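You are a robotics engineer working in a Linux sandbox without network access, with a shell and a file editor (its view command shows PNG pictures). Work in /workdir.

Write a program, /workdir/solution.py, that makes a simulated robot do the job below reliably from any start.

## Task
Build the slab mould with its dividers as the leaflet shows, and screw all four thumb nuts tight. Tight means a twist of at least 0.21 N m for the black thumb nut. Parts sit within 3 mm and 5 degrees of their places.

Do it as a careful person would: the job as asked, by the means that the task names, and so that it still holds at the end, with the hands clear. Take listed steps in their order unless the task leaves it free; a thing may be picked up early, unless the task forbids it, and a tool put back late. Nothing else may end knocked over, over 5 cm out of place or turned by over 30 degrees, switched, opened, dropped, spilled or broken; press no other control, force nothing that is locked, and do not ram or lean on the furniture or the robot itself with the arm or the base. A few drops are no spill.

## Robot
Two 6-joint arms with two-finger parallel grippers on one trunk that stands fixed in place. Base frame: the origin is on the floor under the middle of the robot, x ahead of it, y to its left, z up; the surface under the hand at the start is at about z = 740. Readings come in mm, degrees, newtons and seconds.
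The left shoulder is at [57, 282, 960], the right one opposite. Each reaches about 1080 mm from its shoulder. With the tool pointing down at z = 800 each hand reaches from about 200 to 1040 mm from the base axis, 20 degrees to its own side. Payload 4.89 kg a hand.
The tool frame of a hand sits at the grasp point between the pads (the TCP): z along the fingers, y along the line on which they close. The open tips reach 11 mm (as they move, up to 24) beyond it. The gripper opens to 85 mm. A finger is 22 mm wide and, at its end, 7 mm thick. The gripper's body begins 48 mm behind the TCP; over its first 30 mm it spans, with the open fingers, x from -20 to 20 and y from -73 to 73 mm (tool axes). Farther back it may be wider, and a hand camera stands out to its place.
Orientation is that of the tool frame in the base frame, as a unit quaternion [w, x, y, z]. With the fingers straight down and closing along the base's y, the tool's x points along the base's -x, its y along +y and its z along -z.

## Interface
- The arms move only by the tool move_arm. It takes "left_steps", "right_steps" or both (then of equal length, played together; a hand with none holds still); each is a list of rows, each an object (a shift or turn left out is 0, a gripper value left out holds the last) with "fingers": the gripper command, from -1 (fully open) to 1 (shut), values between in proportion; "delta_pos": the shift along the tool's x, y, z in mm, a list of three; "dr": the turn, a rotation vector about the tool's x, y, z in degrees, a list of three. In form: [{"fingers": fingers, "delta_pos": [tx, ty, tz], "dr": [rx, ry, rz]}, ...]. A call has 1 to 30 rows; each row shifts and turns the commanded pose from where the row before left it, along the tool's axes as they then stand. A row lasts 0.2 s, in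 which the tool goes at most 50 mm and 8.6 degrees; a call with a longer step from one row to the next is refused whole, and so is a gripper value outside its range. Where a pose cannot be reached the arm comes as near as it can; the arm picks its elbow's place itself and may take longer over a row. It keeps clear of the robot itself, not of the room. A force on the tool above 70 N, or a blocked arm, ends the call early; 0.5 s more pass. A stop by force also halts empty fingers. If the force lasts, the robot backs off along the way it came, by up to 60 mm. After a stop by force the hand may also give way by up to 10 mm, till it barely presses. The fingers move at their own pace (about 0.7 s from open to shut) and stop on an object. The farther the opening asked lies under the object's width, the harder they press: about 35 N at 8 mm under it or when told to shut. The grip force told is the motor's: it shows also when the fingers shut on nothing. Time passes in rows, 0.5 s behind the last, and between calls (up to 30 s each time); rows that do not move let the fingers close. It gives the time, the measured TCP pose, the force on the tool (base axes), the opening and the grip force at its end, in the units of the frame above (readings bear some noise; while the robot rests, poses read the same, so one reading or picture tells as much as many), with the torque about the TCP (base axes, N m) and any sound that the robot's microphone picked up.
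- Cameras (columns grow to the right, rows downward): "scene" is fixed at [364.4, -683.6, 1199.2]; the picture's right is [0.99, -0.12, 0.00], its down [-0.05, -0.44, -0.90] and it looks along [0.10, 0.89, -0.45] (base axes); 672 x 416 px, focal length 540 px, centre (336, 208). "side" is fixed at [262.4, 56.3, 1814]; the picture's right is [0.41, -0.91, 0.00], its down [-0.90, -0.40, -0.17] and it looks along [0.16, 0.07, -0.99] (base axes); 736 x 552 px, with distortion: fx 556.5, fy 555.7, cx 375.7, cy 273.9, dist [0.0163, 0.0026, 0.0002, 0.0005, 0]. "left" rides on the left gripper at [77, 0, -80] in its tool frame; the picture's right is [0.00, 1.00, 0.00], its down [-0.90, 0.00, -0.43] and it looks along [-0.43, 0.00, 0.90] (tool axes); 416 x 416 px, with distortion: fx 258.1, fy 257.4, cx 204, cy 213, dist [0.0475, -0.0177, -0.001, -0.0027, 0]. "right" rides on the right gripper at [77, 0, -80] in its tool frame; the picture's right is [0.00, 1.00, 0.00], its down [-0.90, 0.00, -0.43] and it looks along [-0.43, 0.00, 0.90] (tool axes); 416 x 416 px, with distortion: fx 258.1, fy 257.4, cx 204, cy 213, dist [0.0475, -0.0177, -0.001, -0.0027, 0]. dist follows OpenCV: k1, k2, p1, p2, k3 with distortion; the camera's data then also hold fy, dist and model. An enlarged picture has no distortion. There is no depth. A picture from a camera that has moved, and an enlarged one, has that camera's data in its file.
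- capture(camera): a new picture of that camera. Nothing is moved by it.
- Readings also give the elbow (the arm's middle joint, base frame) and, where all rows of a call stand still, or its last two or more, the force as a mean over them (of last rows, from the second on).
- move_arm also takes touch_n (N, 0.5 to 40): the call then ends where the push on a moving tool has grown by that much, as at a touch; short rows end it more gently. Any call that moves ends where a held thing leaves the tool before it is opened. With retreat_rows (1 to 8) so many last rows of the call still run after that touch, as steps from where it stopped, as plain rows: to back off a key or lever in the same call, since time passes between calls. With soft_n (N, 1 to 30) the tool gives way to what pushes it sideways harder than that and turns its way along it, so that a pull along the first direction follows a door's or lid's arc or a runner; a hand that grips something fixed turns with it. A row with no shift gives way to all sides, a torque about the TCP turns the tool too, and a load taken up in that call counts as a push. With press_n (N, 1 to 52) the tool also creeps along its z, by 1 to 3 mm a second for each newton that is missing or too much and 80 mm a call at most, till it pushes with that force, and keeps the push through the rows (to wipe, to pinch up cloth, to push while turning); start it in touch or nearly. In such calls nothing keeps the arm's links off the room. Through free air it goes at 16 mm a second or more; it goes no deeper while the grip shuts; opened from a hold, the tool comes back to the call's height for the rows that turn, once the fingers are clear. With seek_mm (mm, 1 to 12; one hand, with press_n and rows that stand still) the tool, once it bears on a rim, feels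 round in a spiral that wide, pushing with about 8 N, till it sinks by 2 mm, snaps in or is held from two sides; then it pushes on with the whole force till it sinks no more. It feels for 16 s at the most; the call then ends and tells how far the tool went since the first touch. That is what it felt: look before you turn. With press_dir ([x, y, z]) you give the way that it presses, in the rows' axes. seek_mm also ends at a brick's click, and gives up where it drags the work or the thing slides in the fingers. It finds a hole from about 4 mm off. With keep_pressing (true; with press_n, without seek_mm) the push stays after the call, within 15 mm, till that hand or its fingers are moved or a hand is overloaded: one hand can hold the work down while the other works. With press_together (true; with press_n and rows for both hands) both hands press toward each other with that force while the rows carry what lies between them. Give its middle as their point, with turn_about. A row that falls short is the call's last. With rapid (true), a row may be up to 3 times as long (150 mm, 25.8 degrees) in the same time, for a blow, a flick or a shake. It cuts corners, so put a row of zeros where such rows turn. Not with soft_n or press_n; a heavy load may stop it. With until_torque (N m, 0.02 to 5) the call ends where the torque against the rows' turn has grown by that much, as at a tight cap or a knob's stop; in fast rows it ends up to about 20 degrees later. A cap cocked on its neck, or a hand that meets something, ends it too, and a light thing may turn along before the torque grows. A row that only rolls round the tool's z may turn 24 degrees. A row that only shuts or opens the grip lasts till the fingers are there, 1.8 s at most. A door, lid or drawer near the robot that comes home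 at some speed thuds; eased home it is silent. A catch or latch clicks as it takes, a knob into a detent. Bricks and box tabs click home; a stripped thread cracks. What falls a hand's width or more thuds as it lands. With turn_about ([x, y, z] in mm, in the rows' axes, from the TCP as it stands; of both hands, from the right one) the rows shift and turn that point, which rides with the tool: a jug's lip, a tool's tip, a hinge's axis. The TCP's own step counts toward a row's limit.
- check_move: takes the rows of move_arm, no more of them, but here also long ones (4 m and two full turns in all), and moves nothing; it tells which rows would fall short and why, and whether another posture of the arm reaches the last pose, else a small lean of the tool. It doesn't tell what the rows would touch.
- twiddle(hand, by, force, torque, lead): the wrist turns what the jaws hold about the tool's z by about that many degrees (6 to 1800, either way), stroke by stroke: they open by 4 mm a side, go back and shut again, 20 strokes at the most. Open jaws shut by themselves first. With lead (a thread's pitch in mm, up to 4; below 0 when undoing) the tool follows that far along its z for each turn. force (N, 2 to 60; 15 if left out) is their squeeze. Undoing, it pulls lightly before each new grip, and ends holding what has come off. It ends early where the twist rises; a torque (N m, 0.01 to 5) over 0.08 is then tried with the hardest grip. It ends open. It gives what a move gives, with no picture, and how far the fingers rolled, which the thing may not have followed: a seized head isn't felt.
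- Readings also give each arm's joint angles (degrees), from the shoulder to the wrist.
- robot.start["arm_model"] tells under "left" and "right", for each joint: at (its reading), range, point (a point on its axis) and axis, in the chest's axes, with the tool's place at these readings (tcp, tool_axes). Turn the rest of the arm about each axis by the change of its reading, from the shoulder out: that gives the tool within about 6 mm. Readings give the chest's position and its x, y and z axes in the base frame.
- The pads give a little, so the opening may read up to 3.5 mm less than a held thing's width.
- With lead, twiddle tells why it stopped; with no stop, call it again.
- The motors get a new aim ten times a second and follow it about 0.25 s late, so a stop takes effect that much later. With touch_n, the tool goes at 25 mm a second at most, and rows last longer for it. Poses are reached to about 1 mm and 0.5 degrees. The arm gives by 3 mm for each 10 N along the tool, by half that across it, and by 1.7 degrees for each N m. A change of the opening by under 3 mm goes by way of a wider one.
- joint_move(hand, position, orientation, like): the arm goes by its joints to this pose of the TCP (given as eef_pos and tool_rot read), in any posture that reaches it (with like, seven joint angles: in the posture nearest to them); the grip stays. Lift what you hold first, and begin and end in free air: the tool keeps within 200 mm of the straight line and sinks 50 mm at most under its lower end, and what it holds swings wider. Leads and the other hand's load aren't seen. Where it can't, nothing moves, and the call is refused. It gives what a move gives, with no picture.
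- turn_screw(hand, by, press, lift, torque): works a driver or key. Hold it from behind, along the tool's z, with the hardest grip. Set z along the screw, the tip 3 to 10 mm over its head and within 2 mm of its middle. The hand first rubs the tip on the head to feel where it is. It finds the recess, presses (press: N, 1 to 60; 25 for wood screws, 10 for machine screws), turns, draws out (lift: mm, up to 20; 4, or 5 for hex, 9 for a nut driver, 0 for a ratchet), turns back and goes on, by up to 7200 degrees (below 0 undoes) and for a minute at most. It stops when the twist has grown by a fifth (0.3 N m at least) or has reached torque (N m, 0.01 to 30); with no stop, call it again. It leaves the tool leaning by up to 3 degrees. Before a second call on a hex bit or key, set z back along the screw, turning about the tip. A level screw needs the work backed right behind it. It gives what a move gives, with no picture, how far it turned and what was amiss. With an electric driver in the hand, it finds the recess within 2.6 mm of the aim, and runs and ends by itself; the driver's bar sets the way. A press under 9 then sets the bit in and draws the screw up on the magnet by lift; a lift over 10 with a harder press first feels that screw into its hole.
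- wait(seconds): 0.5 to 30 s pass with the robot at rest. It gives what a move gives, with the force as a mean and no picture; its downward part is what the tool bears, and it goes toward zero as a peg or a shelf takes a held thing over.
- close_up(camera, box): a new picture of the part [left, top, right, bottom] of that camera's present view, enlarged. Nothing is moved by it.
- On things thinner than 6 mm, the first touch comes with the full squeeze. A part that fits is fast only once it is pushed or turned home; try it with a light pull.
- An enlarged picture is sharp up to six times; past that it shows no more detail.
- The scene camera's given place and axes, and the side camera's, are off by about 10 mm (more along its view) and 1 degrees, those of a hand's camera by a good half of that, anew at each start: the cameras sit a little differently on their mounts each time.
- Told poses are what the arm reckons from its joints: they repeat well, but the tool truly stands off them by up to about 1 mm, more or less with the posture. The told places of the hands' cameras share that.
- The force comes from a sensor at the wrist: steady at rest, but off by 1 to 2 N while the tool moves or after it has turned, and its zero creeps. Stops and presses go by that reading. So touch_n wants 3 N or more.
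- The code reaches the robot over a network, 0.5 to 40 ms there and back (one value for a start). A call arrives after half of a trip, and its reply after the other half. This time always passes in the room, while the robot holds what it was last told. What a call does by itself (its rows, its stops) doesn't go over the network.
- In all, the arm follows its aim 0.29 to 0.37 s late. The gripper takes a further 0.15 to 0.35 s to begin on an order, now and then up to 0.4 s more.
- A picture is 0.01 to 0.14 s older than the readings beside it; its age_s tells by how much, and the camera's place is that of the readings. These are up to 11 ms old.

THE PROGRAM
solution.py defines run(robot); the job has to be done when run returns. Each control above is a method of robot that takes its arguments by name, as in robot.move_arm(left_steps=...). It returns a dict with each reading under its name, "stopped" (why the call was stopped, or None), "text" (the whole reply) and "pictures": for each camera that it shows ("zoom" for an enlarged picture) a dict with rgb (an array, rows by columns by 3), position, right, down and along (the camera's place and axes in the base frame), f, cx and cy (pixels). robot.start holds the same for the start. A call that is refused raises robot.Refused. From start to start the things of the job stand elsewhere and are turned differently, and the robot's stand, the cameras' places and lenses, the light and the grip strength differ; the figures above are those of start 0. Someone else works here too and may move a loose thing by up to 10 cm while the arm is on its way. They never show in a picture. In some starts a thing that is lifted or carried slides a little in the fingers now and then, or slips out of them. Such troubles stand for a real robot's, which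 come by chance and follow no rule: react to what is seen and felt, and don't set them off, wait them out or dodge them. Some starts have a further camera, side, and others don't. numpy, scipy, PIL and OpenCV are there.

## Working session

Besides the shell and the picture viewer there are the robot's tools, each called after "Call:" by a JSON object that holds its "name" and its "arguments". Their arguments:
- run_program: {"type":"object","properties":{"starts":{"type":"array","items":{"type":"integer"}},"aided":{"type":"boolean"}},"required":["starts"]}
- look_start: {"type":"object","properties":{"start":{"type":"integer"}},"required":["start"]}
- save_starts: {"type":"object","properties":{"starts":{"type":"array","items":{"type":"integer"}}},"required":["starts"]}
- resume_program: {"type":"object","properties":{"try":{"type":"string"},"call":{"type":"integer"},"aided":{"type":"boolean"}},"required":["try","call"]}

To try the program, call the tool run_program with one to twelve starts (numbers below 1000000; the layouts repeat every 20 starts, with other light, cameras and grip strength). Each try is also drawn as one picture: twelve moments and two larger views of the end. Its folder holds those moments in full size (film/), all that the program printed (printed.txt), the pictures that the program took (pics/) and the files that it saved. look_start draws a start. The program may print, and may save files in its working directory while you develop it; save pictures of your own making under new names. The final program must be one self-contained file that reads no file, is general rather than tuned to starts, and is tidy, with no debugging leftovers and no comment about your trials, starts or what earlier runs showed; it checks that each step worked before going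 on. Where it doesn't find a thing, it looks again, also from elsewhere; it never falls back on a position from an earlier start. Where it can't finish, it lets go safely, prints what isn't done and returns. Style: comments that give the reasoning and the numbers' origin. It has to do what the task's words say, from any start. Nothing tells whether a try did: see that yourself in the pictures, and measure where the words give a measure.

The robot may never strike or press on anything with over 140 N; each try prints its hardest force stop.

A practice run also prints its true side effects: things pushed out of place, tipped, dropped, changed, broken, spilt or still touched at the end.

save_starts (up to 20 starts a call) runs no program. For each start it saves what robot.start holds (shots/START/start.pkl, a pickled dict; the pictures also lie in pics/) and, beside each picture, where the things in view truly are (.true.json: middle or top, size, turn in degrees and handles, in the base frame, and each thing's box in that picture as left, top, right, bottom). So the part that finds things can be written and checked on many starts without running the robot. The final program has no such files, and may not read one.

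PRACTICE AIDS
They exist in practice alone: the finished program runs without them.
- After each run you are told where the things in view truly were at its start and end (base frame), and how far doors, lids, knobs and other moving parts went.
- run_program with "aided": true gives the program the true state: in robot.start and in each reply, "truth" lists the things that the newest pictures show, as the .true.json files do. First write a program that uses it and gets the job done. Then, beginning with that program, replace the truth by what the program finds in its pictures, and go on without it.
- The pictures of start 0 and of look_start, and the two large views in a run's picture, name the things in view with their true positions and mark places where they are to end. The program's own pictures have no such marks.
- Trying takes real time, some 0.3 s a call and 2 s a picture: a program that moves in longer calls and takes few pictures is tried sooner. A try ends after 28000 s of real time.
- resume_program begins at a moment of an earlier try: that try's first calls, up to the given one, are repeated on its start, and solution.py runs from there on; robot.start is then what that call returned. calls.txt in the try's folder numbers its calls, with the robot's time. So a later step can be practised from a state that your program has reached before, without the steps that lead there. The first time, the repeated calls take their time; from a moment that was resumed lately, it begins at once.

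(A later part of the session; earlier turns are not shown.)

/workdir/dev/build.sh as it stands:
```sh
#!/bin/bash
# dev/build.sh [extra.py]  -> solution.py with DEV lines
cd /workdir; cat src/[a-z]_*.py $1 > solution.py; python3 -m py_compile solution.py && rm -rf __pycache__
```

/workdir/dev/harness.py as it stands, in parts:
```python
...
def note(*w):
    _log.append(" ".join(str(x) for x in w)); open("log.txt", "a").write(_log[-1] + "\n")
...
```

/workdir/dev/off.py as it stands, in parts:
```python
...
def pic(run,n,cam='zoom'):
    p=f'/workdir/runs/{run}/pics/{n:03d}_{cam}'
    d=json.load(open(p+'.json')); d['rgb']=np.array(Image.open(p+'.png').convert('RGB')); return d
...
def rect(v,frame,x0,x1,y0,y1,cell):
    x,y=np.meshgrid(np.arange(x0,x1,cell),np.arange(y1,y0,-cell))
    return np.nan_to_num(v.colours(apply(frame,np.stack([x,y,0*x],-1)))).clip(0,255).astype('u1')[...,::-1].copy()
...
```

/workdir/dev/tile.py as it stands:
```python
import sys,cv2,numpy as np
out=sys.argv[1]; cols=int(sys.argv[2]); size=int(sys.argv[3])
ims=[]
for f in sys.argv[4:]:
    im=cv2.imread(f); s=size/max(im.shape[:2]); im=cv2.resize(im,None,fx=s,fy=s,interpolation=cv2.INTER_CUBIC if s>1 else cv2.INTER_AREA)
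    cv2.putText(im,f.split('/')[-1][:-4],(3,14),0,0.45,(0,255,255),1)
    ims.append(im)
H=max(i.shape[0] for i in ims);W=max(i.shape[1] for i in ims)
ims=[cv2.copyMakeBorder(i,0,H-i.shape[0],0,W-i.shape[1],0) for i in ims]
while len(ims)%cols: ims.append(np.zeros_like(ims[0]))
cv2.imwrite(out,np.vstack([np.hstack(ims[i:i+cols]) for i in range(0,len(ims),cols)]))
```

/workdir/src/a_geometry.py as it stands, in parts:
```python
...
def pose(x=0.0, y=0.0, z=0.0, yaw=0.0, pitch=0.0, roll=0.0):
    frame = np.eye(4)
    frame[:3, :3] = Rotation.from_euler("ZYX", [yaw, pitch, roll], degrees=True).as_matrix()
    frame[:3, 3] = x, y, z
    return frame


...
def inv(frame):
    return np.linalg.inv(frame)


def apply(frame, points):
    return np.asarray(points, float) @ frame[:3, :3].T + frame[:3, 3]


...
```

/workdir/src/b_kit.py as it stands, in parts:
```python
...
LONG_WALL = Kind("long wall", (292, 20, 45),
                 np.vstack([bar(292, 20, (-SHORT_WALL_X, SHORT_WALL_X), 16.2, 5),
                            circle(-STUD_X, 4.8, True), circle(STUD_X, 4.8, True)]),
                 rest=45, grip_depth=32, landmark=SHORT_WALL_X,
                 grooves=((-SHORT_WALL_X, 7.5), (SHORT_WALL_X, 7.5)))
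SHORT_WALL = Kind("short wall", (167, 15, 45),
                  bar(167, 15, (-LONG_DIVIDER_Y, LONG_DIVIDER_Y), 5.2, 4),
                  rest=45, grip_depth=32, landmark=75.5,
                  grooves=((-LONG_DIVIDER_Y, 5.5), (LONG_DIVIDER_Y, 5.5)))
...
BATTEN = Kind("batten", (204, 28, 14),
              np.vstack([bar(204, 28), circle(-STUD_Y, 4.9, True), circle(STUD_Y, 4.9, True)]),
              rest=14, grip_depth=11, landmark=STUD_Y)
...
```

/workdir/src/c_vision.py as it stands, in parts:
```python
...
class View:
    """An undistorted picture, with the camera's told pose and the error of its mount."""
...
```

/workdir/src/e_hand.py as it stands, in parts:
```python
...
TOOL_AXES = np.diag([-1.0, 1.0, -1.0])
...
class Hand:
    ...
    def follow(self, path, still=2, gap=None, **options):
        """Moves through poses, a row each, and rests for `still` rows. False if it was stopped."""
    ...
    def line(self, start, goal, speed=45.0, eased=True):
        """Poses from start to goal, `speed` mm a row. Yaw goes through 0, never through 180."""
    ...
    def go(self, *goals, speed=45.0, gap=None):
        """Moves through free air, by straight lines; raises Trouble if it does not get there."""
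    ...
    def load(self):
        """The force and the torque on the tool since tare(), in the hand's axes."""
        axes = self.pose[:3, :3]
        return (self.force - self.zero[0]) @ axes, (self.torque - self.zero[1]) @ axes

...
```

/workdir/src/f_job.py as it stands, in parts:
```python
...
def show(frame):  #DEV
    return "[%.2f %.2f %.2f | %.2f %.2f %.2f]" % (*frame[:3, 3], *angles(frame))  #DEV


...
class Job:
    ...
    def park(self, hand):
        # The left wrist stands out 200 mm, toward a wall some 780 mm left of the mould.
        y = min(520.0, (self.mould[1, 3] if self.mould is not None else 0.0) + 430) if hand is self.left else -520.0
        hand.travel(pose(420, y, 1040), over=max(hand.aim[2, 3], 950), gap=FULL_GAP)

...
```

```bash
cd /workdir; grep -B3 -A3 -e "search" runs/018_start2/log.txt | sed -n '9,16p;31,40p' | cut -c1-120; python3 - <<'EOF'
import json,glob,numpy as np,math
def rectdist(p,t):
    c=np.array(t['centre'][:2]); a=math.radians(t['yaw']); d=np.array(p[:2])-c
    l=np.array([d[0]*math.cos(a)+d[1]*math.sin(a),-d[0]*math.sin(a)+d[1]*math.cos(a)])
    return np.linalg.norm(np.maximum(np.abs(l)-np.array(t['size'][:2])/2,0))
for s in range(20):
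    th={}
    for f in glob.glob(f'shots/{s}/pics/*.true.json'):
        for t in json.load(open(f))['things']: th[(t['name'],tuple(t['centre']))]=t
    T=list(th.values()); base=[t for t in T if 'base' in t['name']][0]
    nuts=[t for t in T if 'nut' in t['name']]; bat=[t for t in T if 'batten' in t['name']]
    div=[t for t in T if 'divider' in t['name']]
    print(s,base['centre'][:2],'nut-base',[round(rectdist(n['centre'],base)) for n in nuts],'nut-div',[round(min(rectdist(n['centre'],d) for d in div)) for n in nuts],'bat-base',[round(rectdist(n['centre'],base)) for n in bat], [tuple(int(c) for c in n['centre'][:2]) for n in nuts])
EOF
```

```text
  down [-0.16 0.34 23.18 | 0.06 0.16 -0.24] [ 0.4  0.3 -0.3] [-0.04  0.06 -0.01]
  down [0.15 0.29 21.58 | 0.06 -0.07 -0.22] [0.7 0.1 0.1] [-0.    0.08  0.  ]
  down [0.25 0.30 21.48 | 0.06 -0.07 -0.22] [-0.6  0.4  6.1] [-0.07  0.3  -0.02]
  search -1
  down [-0.71 0.56 21.48 | 0.06 -0.19 -0.21] [ 0.4 -0.1  3.3] [-0.04  0.04 -0.03]
  down [-0.80 0.54 21.48 | 0.06 -0.07 -0.22] [-0.5  0.2  4.8] [-0.07  0.25 -0.03]
  down [-0.45 -0.42 21.18 | 0.06 -0.07 -0.22] [ 0.  -0.   0.2] [-0.    0.01 -0.01]
--
  down [0.63 -0.83 19.67 | -0.17 -0.16 0.13] [-0.4  0.1  0.2] [ 0.03 -0.06 -0.03]
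  down [0.66 -0.32 17.27 | -0.17 -0.17 0.02] [ 0.1 -0.2 -0.3] [ 0.07  0.01 -0.01]
  down [0.77 -0.40 12.87 | -0.17 -0.17 0.02] [ 0.1  0.4 -0. ] [-0.05  0.03 -0.02]
  down [0.75 -0.31 11.77 | -0.17 -0.17 0.02] [ 0.1  0.3 -0. ] [-0.04  0.02 -0.03]
  down [0.57 -0.43 9.27 | -0.17 -0.17 0.02] [-0.1  0.3 -0.1] [-0.03 -0.02 -0.02]
  down [0.56 -0.43 8.17 | -0.17 0.18 0.11] [1.1 0.2 3.2] [ 0.01  0.22 -0.01]
  search -1
  down [0.56 -0.43 8.07 | -0.17 0.18 0.11] [ 0.5 -0.2  3.2] [ 0.05  0.2  -0.01]
  down [0.47 -0.45 8.07 | -0.17 0.18 0.11] [0.2 0.1 3.2] [-0.    0.21 -0.01]
  down [0.45 -0.35 6.47 | -0.74 -0.18 -0.10] [-0.5  0.1  0.3] [-0.04 -0.07  0.01]
0 [525.0, 164.0] nut-base [129, 115, 158] nut-div [84, 170, 64] bat-base [68, 130] [(640, -114), (306, 79), (337, -116)]
1 [614.0, 119.0] nut-base [70, 204, 86] nut-div [115, 76, 74] bat-base [83, 140] [(706, -93), (363, -163), (437, -38)]
2 [633.0, 91.0] nut-base [126, 96, 85] nut-div [132, 163, 190] bat-base [76, 140] [(450, -150), (426, -88), (428, -7)]
3 [533.0, 97.0] nut-base [131, 301, 130] nut-div [137, 91, 76] bat-base [44, 108] [(329, -87), (337, -342), (384, -173)]
4 [596.0, 69.0] nut-base [130, 105, 119] nut-div [165, 79, 419] bat-base [60, 158] [(362, 31), (382, -57), (413, 301)]
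5 [597.0, 137.0] nut-base [59, 46, 225] nut-div [80, 113, 62] bat-base [59, 123] [(422, -7), (706, -61), (366, -193)]
6 [535.0, 30.0] nut-base [61, 158, 62] nut-div [153, 52, 425] bat-base [97, 152] [(357, -84), (408, -263), (428, 247)]
7 [470.0, 131.0] nut-base [116, 183, 63] nut-div [118, 81, 199] bat-base [63, 114] [(322, -124), (325, -201), (311, 72)]
8 [511.0, 65.0] nut-base [98, 146, 75] nut-div [149, 149, 81] bat-base [40, 109] [(311, -35), (273, -136), (343, -118)]
9 [560.0, -21.0] nut-base [88, 72, 146] nut-div [167, 49, 182] bat-base [81, 154] [(372, -123), (427, -234), (314, -164)]
10 [590.0, 181.0] nut-base [168, 166, 48] nut-div [194, 239, 55] bat-base [72, 128] [(341, -24), (327, 109), (480, -18)]
11 [561.0, 107.0] nut-base [148, 98, 46] nut-div [501, 110, 78] bat-base [91, 166] [(367, 368), (353, -52), (408, -55)]
12 [558.0, 74.0] nut-base [160, 190, 251] nut-div [225, 195, 107] bat-base [80, 135] [(303, -19), (290, -146), (331, -292)]
13 [522.0, 97.0] nut-base [145, 102, 53] nut-div [93, 133, 394] bat-base [65, 149] [(345, -175), (316, -36), (385, 284)]
14 [476.0, 135.0] nut-base [100, 168, 150] nut-div [160, 74, 258] bat-base [59, 111] [(276, -4), (306, -167), (225, 89)]
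15 [466.0, 32.0] nut-base [125, 89, 140] nut-div [128, 63, 86] bat-base [52, 117] [(232, -144), (565, -213), (259, -212)]
16 [556.0, 24.0] nut-base [173, 159, 60] nut-div [270, 193, 86] bat-base [78, 158] [(277, -30), (296, -175), (408, -165)]
17 [510.0, 138.0] nut-base [182, 92, 161] nut-div [113, 192, 199] bat-base [77, 151] [(304, -159), (311, 54), (240, -21)]
18 [481.0, 147.0] nut-base [118, 157, 163] nut-div [134, 49, 245] bat-base [62, 109] [(270, 34), (291, -129), (216, 139)]
19 [497.0, -2.0] nut-base [205, 38, 117] nut-div [507, 138, 130] bat-base [72, 127] [(221, 219), (342, -153), (298, -222)]
```

```bash
cd /workdir && python3 dev/tile.py view/a.png 4 400 $(ls runs/018_start2/pics/*.png | tail -12)
```

```text
(no output)
```

View /workdir/view/a.png

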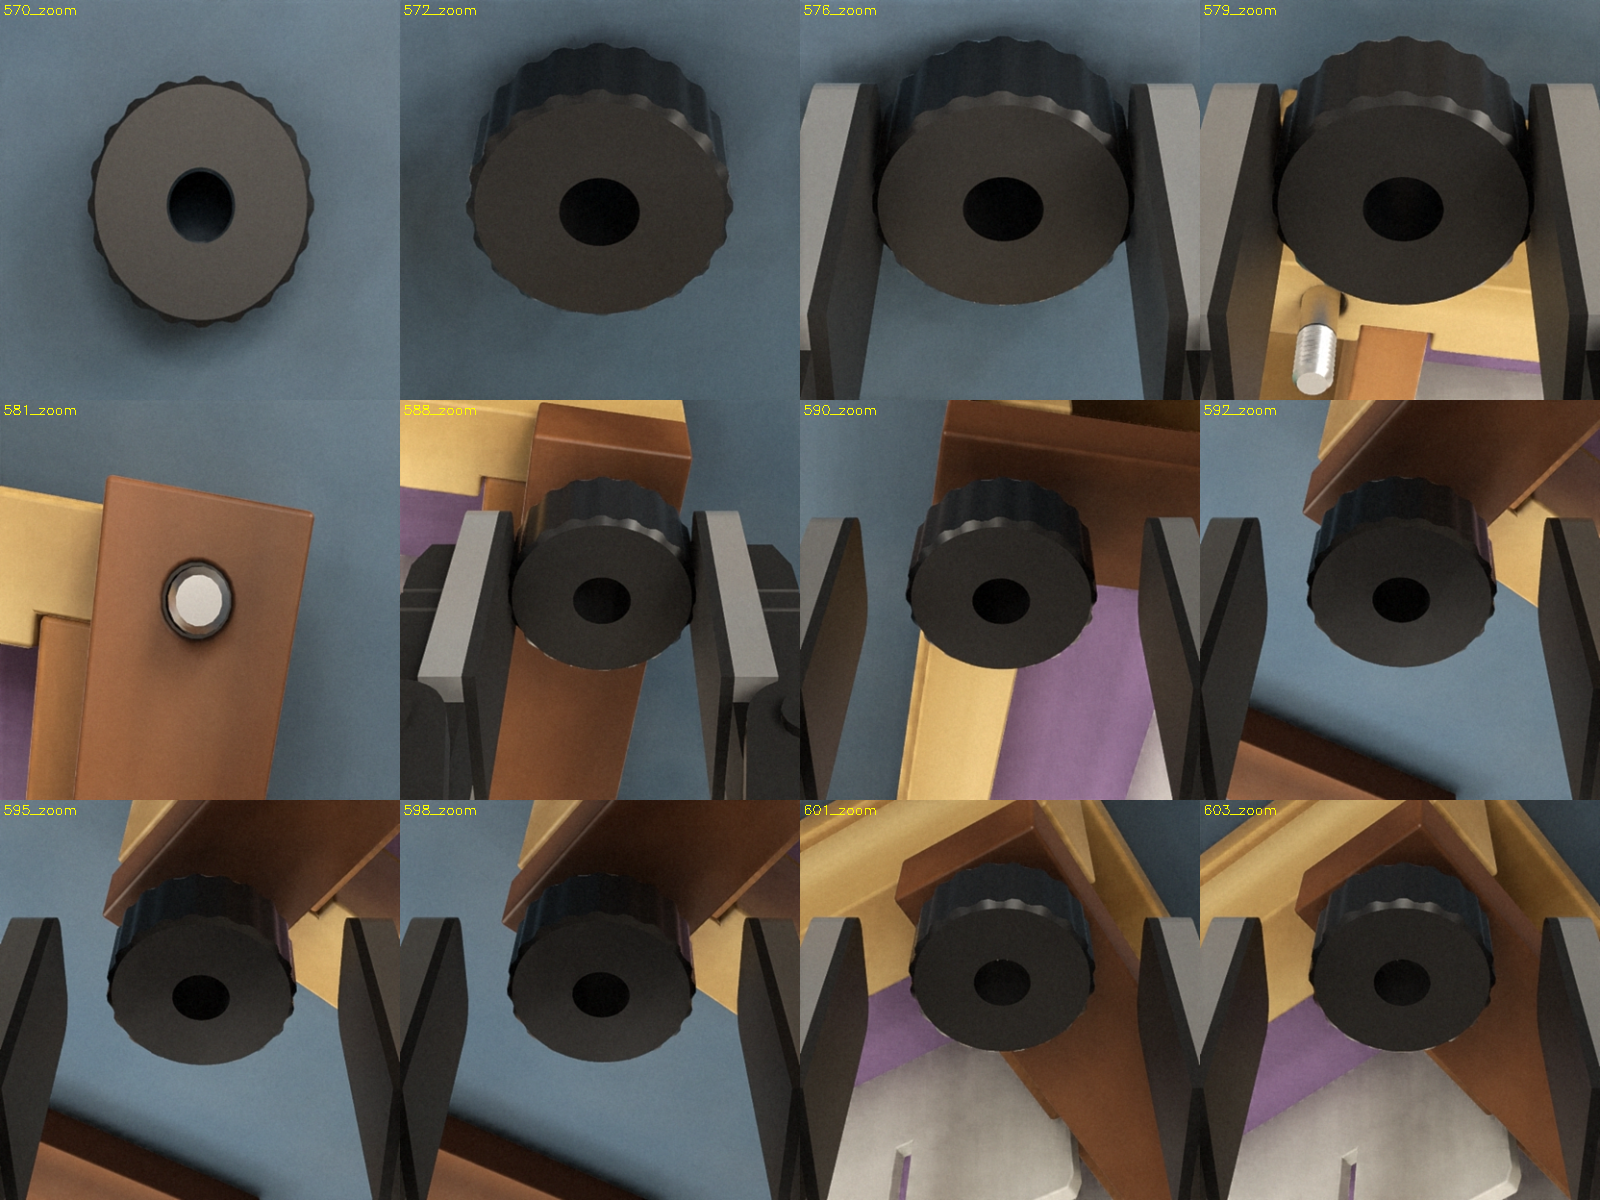

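```bash
cd /workdir
cat > dev/x_prof.py <<'EOF'
h=job.right
job.park(job.left)
for gap in (41,28,4):
    h.go(pose(400,-330,1040,90),gap=gap); h.follow([],still=4)
    p=robot.capture(camera="scene")["pictures"]["scene"]
    ax=np.stack([p["right"],p["down"],p["along"]],1); l=(np.array([400,-330,1080])-p["position"])@ax
    u,v=l[:2]/l[2]*p["f"]+[p["cx"],p["cy"]]
    robot.close_up(camera="scene",box=[int(u-140),max(0,int(v-130)),int(u+140),int(v+130)])
    note(show(h.pose),h.gap)
h.go(pose(400,-330,1040,0),gap=41); h.follow([],still=4)
robot.close_up(camera="scene",box=[int(u-180),max(0,int(v-130)),int(u+100),int(v+130)])
def rows(h,goals):
    out=[];here=h.aim
    for g in goals:
        s=inv(here)@g; out.append({"delta_pos":(TOOL_AXES@s[:3,3]).tolist(),"dr":(TOOL_AXES@Rotation.from_matrix(s[:3,:3]).as_rotvec(degrees=True)).tolist()}); here=g
    return out
h.go(pose(400,-200,950,0))
for x,y,yaw in ((232,-144,0),(200,-100,0),(170,-100,0),(216,139,0),(216,139,90),(216,139,-90),(150,-300,0)):
    r=robot.check_move(right_steps=rows(h,[pose(x,y,885,yaw),pose(x,y,770,yaw)]))
    note(x,y,yaw,{k:v for k,v in r.items() if k not in("pictures","text")}, r["text"][:300])
job.park(h); h=job.left; h.go(pose(400,200,950,0))
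for x,y,yaw in ((216,139,0),(170,139,0),(221,219,0),(225,89,0),(232,-144,0),(337,-342,0),(380,-250,0),(450,-300,0)):
    r=robot.check_move(left_steps=rows(h,[pose(x,y,885,yaw),pose(x,y,770,yaw)]))
    note('L',x,y,yaw, r["text"][:200])
EOF
echo '{"exec":"/workdir/dev/x_prof.py"}' > dev/cfg.json; dev/build.sh dev/harness.py
```

```text
(no output)
```

Call:
{"name": "run_program", "arguments": {"starts": [0], "aided": true}}

```text
start 0: the program ran to its end; ended at 29 s after 34 calls; force stops 0; side effects: none; picture: runs/019_start0/film.png
truly, at the start (base frame, mm): mould base middle [525.0, 164.0, 782.0], turned -91.0 degrees; long mould wall middle [553.0, 572.0, 762.0], turned 15.0 degrees; short mould wall middle [438.0, 408.0, 762.0], turned -94.0 degrees; long divider middle [478.0, -209.0, 783.0], turned 0.0 degrees; dark batten middle [355.0, 190.0, 747.0], turned 1.0 degrees; long mould wall middle [437.0, 464.0, 762.0], turned 0.0 degrees; short mould wall middle [477.0, 352.0, 762.0], turned 96.0 degrees; long divider middle [478.0, -245.0, 783.0], turned 0.0 degrees; dark batten middle [295.0, 257.0, 747.0], turned 179.0 degrees; short divider middle [478.0, -65.0, 783.0], turned 0.0 degrees; short divider middle [478.0, -101.0, 783.0], turned 0.0 degrees; short divider middle [478.0, -137.0, 783.0], turned 0.0 degrees; short divider middle [478.0, -173.0, 783.0], turned 0.0 degrees; black thumb nut middle [640.0, -114.0, 749.0], turned -38.0 degrees; black thumb nut middle [306.0, 79.0, 749.0], turned -176.0 degrees; black thumb nut middle [337.0, -116.0, 749.0], turned -6.0 degrees
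truly, at the end (base frame, mm): mould base middle [525.0, 164.0, 782.0], turned -91.0 degrees; long mould wall middle [553.0, 572.0, 762.0], turned 15.0 degrees; short mould wall middle [438.0, 408.0, 762.0], turned -94.0 degrees; long divider middle [478.0, -209.0, 783.0], turned 0.0 degrees; dark batten middle [355.0, 190.0, 747.0], turned 1.0 degrees; long mould wall middle [437.0, 464.0, 762.0], turned 0.0 degrees; short mould wall middle [477.0, 352.0, 762.0], turned 96.0 degrees; long divider middle [478.0, -245.0, 783.0], turned 0.0 degrees; dark batten middle [295.0, 257.0, 747.0], turned 179.0 degrees; short divider middle [478.0, -65.0, 783.0], turned 0.0 degrees; short divider middle [478.0, -101.0, 783.0], turned 0.0 degrees; short divider middle [478.0, -137.0, 783.0], turned 0.0 degrees; short divider middle [478.0, -173.0, 783.0], turned 0.0 degrees; black thumb nut middle [640.0, -114.0, 749.0], turned -38.0 degrees; black thumb nut middle [306.0, 79.0, 749.0], turned -176.0 degrees; black thumb nut middle [337.0, -116.0, 749.0], turned -6.0 degrees
```

```bash
cd /workdir && cut -c1-420 runs/019*/log.txt; ls runs/019*/pics | grep zoom.png
```

```text
[400.60 -329.80 1039.70 | 90.00 -0.16 0.00] 41.2
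[400.60 -329.80 1039.70 | 90.00 -0.16 0.00] 27.9
[400.60 -329.80 1039.70 | 90.00 -0.16 0.00] 4.4
232 -144 0 {'stopped': None, 'every row is in reach': '', 'truth': [{'name': 'mould base', 'centre': [525.0, 164.0, 782.0], 'size': [296.0, 204.0, 84.0], 'yaw': -91.0, 'tilt': 0, 'foot_top_z': [740.0, 824.0]}, {'name': 'long mould wall', 'centre': [553.0, 572.0, 762.0], 'size': [292.0, 20.0, 45.0], 'yaw': 15.0, 'tilt': 0, 'foot_top_z': [740.0, 785.0]}, {'name': 'short mould wall', 'centre': [438.0, 408.0, 762.0], 'si
200 -100 0 {'stopped': None, 'every row is in reach': '', 'truth': [{'name': 'mould base', 'centre': [525.0, 164.0, 782.0], 'size': [296.0, 204.0, 84.0], 'yaw': -91.0, 'tilt': 0, 'foot_top_z': [740.0, 824.0]}, {'name': 'long mould wall', 'centre': [553.0, 572.0, 762.0], 'size': [292.0, 20.0, 45.0], 'yaw': 15.0, 'tilt': 0, 'foot_top_z': [740.0, 785.0]}, {'name': 'short mould wall', 'centre': [438.0, 408.0, 762.0], 'si
170 -100 0 {'stopped': None, 'right hand would fall short': "row 2 (row 2: the arm would meet the robot's body; short by 54.0 mm and 0.0 degrees; no clear posture reaches the last pose from here)", 'truth': [{'name': 'mould base', 'centre': [525.0, 164.0, 782.0], 'size': [296.0, 204.0, 84.0], 'yaw': -91.0, 'tilt': 0, 'foot_top_z': [740.0, 824.0]}, {'name': 'long mould wall', 'centre': [553.0, 572.0, 762.0], 'size': [
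216 139 0 {'stopped': None, 'every row is in reach': '', 'truth': [{'name': 'mould base', 'centre': [525.0, 164.0, 782.0], 'size': [296.0, 204.0, 84.0], 'yaw': -91.0, 'tilt': 0, 'foot_top_z': [740.0, 824.0]}, {'name': 'long mould wall', 'centre': [553.0, 572.0, 762.0], 'size': [292.0, 20.0, 45.0], 'yaw': 15.0, 'tilt': 0, 'foot_top_z': [740.0, 785.0]}, {'name': 'short mould wall', 'centre': [438.0, 408.0, 762.0], 'siz
216 139 90 {'stopped': None, 'every row is in reach': '', 'truth': [{'name': 'mould base', 'centre': [525.0, 164.0, 782.0], 'size': [296.0, 204.0, 84.0], 'yaw': -91.0, 'tilt': 0, 'foot_top_z': [740.0, 824.0]}, {'name': 'long mould wall', 'centre': [553.0, 572.0, 762.0], 'size': [292.0, 20.0, 45.0], 'yaw': 15.0, 'tilt': 0, 'foot_top_z': [740.0, 785.0]}, {'name': 'short mould wall', 'centre': [438.0, 408.0, 762.0], 'si
216 139 -90 {'stopped': None, 'every row is in reach': '', 'truth': [{'name': 'mould base', 'centre': [525.0, 164.0, 782.0], 'size': [296.0, 204.0, 84.0], 'yaw': -91.0, 'tilt': 0, 'foot_top_z': [740.0, 824.0]}, {'name': 'long mould wall', 'centre': [553.0, 572.0, 762.0], 'size': [292.0, 20.0, 45.0], 'yaw': 15.0, 'tilt': 0, 'foot_top_z': [740.0, 785.0]}, {'name': 'short mould wall', 'centre': [438.0, 408.0, 762.0], 's
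150 -300 0 {'stopped': None, 'right hand would fall short': "row 1, 2 (row 1: the arm would meet the robot's body; short by 78.0 mm and 0.0 degrees; no clear posture reaches the last pose from here)", 'truth': [{'name': 'mould base', 'centre': [525.0, 164.0, 782.0], 'size': [296.0, 204.0, 84.0], 'yaw': -91.0, 'tilt': 0, 'foot_top_z': [740.0, 824.0]}, {'name': 'long mould wall', 'centre': [553.0, 572.0, 762.0], 'size'
L 216 139 0 every row is in reach
L 170 139 0 left hand would fall short: row 2 (row 2: the arm would meet the robot's body; short by 42.0 mm and 0.0 degrees; no clear posture reaches the last pose from here)
L 221 219 0 left hand would fall short: row 2 (row 2: the arm would meet the robot's body; short by 42.0 mm and 0.0 degrees; no clear posture reaches the last pose from here; it does with the tool turned by [0.0,
L 225 89 0 every row is in reach
L 232 -144 0 every row is in reach
L 337 -342 0 every row is in reach
L 380 -250 0 every row is in reach
L 450 -300 0 every row is in reach
006_zoom.png
010_zoom.png
014_zoom.png
018_zoom.png
```

```bash
cd /workdir && cat > /tmp/a.py <<'EOF'
exec(open('/workdir/dev/off.py').read())
ims=[]
for n in (6,10,14,18):
    v=View(pic('019_start0',n),np.eye(4),np.ones(3))
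    F=pose(400.6,-329.8,1039.7,0,0,90)
    im=rect(v,F,-130,90,-40,170,0.45)
    for x in range(-120,90,20):
        c=int((x+130)/.45); cv2.line(im,(c,0),(c,im.shape[0]),(0,0,255) if x==0 else (255,200,0),1); cv2.putText(im,str(x),(c+1,12),0,.35,(0,0,255))
    for z in range(-40,170,20):
        r=int((170-z)/.45); cv2.line(im,(0,r),(im.shape[1],r),(0,0,255) if z==0 else (255,200,0),1); cv2.putText(im,str(z),(1,r-2),0,.35,(0,0,255))
    ims.append(im)
cv2.imwrite('view/a.png',np.hstack(ims))
EOF
python3 /tmp/a.py
```

```text
(no output)
```

View /workdir/view/a.png

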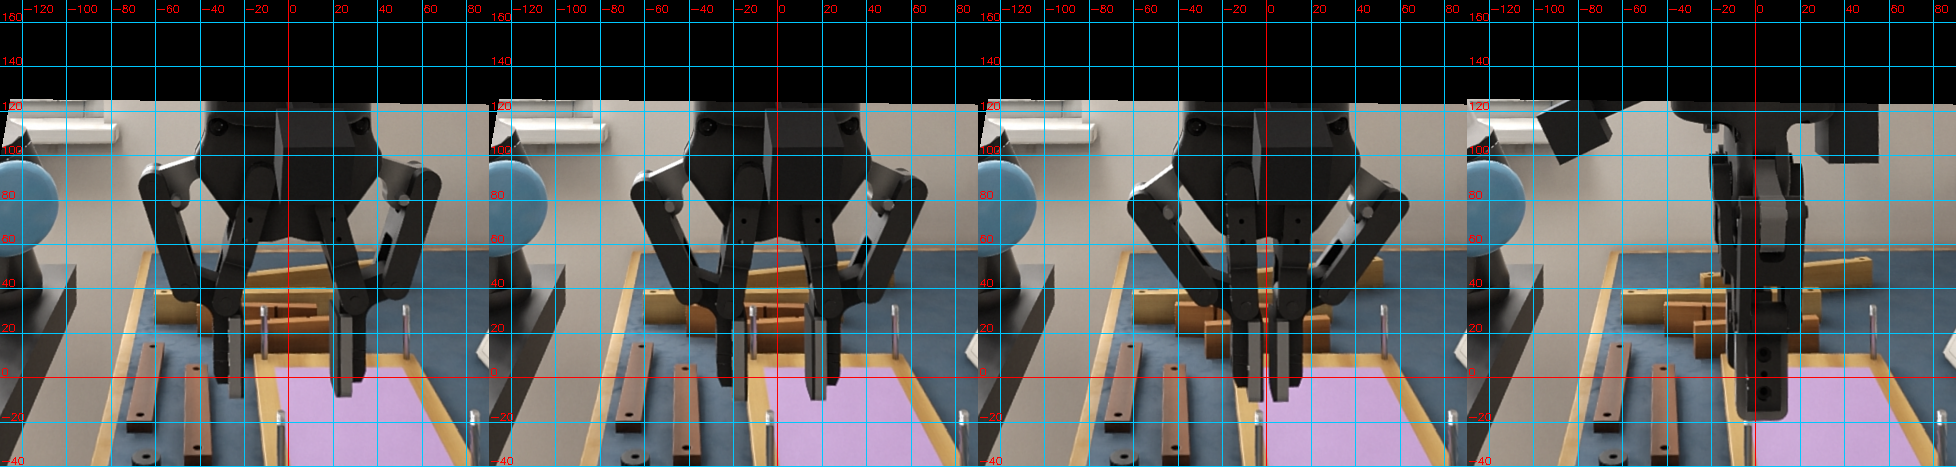

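```bash
cd /workdir
cat > /tmp/a.py <<'EOF'
exec(open('/workdir/dev/off.py').read())
def prof(g):
    hs=np.arange(0,100,2.); w=np.interp(hs,[0,6.9,7,37,44,60,95],[g/2+7,g/2+7,g/2+13,g/2+13,g/2+31.5,g/2+37,67])
    return np.array([(x*(11 if h<37 else 15),s*y,h) for h,ww in zip(hs,w) for s in(-1,1) for x in(-1,0,1) for y in (ww,ww-6)])
def dist(P,F,size,top):
    l=apply(inv(F),P); d=np.linalg.norm(np.maximum(np.abs(l[:,:2])-np.array(size)/2,0),axis=1)
    m=P[:,2]<top+1
    return d[m].min() if m.any() else 99
for s in range(20):
    th={}
    for f in glob.glob(f'shots/{s}/pics/*.true.json'):
        for t in json.load(open(f))['things']: th[(t['name'],tuple(t['centre']))]=t
    T=list(th.values()); base=[t for t in T if 'base' in t['name']][0]; B=pose(*base['centre'][:2],0,base['yaw'])
    def fr(t): return pose(*t['centre'][:2],0,t['yaw']+(90 if t['size'][1]>t['size'][0] else 0))
    out=[]
    for name,kind,sh,stage in (('long mould wall',LONG_WALL,38,0),('short mould wall',SHORT_WALL,0,1),('dark batten',BATTEN,7,2)):
        for t in [t for t in T if t['name']==name]:
            r=[]
            for sg in (-1,1):
                P=apply(fr(t)@pose(sg*sh,0,kind.rest-kind.grip_depth),prof(kind.width+13))
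                ob=[('base',B,(296,204),17)]+[('stud',B@pose(x*132,y*89),(8,8),84) for x in(-1,1) for y in(-1,1)]
                ob+=[('lw',B@pose(0,y*89),(292,20),62) for y in(-1,1)]
                if stage>=1: ob+=[('sw',B@pose(x*115.5,0),(15,167),62) for x in(-1,1)]
                for u in T:
                    if u is t or 'base' in u['name']: continue
                    if stage>=1 and 'long mould' in u['name'] or stage==2 and ('wall' in u['name'] or 'divider' in u['name']): continue
                    ob.append((u['name'].split()[0][0]+u['name'].split()[-1][:3],fr(u),sorted(u['size'][:2])[::-1],u['foot_top_z'][1]-740))
                r.append(min((round(dist(P,*o[1:])),o[0]) for o in ob))
            if min(r)[0]<9: out.append(f"{name}@{t['centre'][:2]} {r}")
    print(s,'; '.join(out))
EOF
python3 /tmp/a.py
```

```text
0 
1 dark batten@[364.0, 222.0] [(8, 'dbat'), (9, 'dbat')]
2 
3 dark batten@[374.0, 157.0] [(0, 'lw'), (0, 'lw')]
4 short mould wall@[517.0, 253.0] [(0, 'lw'), (0, 'lw')]; dark batten@[436.0, 120.0] [(4, 'lw'), (6, 'lw')]
5 dark batten@[438.0, 161.0] [(3, 'lw'), (4, 'lw')]
6 long mould wall@[599.0, 370.0] [(18, 'swal'), (7, 'swal')]
7 
8 dark batten@[369.0, 188.0] [(0, 'lw'), (0, 'lw')]
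9 short mould wall@[497.0, 174.0] [(5, 'lw'), (5, 'lw')]
10 
11 short mould wall@[502.0, 290.0] [(0, 'lw'), (0, 'lw')]
12 dark batten@[312.0, 165.0] [(4, 'dbat'), (2, 'dbat')]
13 
14 dark batten@[314.0, 174.0] [(4, 'lw'), (3, 'lw')]; dark batten@[261.0, 227.0] [(8, 'dbat'), (8, 'dbat')]
15 dark batten@[318.0, 109.0] [(0, 'lw'), (0, 'lw')]
16 short mould wall@[573.0, 266.0] [(5, 'swal'), (5, 'swal')]; short mould wall@[504.0, 216.0] [(7, 'lw'), (7, 'lw')]
17 short mould wall@[455.0, 324.0] [(0, 'lw'), (0, 'lw')]
18 dark batten@[311.0, 207.0] [(0, 'dbat'), (0, 'dbat')]; dark batten@[264.0, 207.0] [(0, 'dbat'), (0, 'dbat')]
19 short mould wall@[449.0, 187.0] [(0, 'lw'), (0, 'lw')]; dark batten@[327.0, 40.0] [(0, 'dbat'), (0, 'dbat')]; dark batten@[277.0, 76.0] [(2, 'dbat'), (1, 'dbat')]
```

```bash
cd /workdir
ls shots/*/pics/*side.png | wc -l; python3 dev/tile.py view/a.png 4 480 $(ls shots/*/pics/*side.png | head -8)
```

```text
20
```

View /workdir/view/a.png

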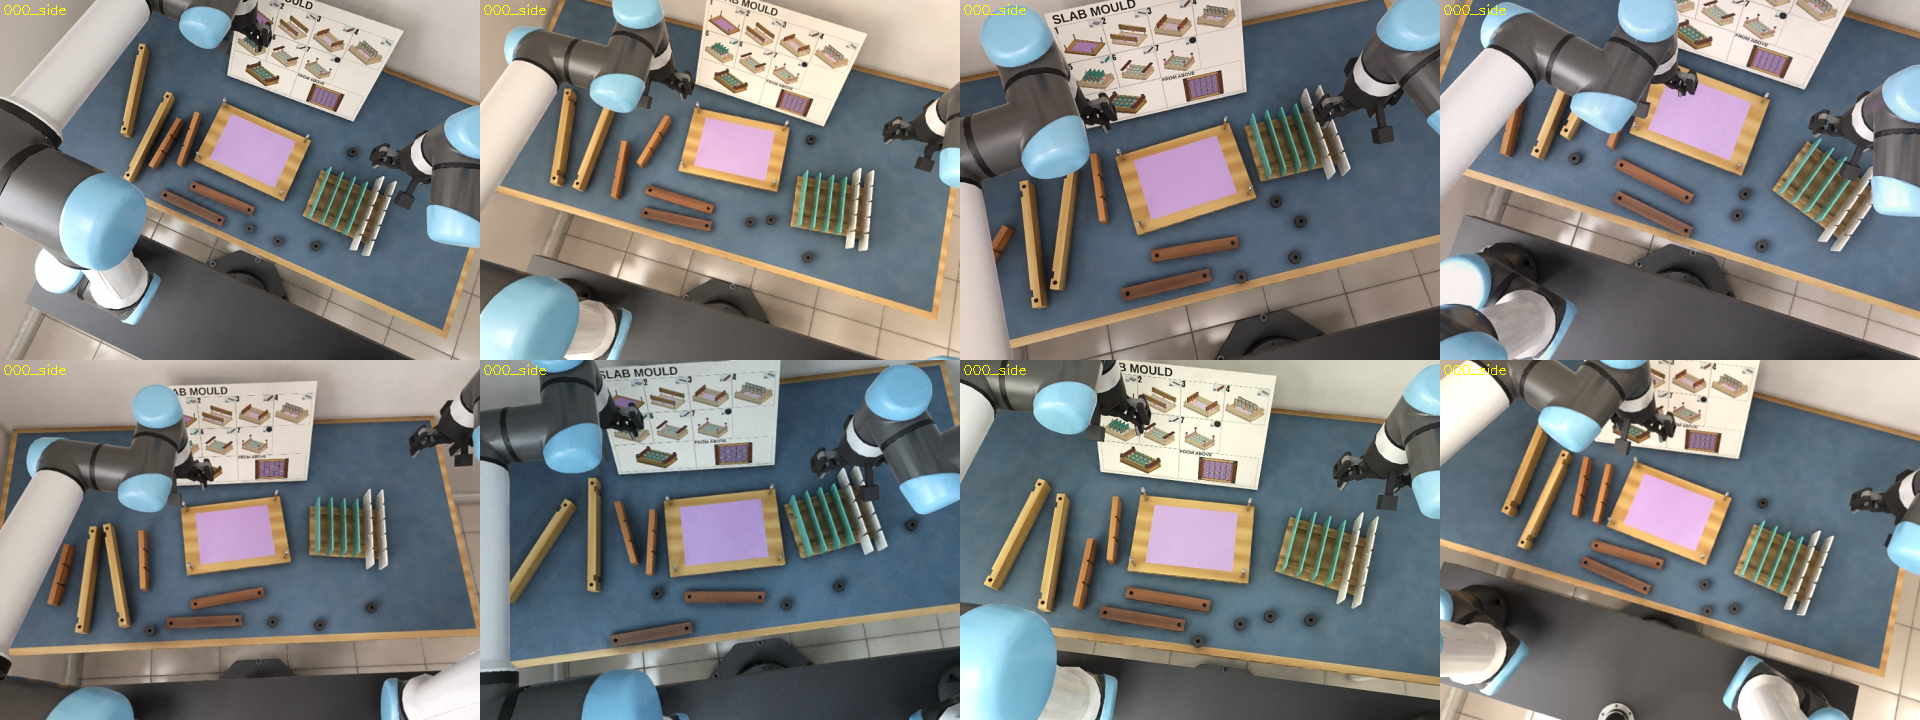

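```bash
cd /workdir && cat > /tmp/a.py <<'EOF'
import json,numpy as np
d=json.load(open('start0/pics/000_scene.json'))
def ray(u,v): return np.array(d['along'])+np.array(d['right'])*(u-d['cx'])/d['f']+np.array(d['down'])*(v-d['cy'])/d['f']
c=np.array(d['position'])
def onz(u,v,z): r=ray(u,v); return c+r*(z-c[2])/r[2]
br,bl=onz(547,278,742),onz(452,172,742); print(br,bl)
n=(bl-br)/np.linalg.norm(bl-br); r=ray(519,40); tl=c+r*((bl-c)@n)/(r@n); print(tl, tl-bl)
EOF
python3 /tmp/a.py
```

```text
[759.9951872  -43.19721627 742.        ] [745.18127823 376.33351764 742.        ]
[ 856.82406471  380.27569861 1019.8728046 ] [111.64278647   3.94218097 277.8728046 ]
```

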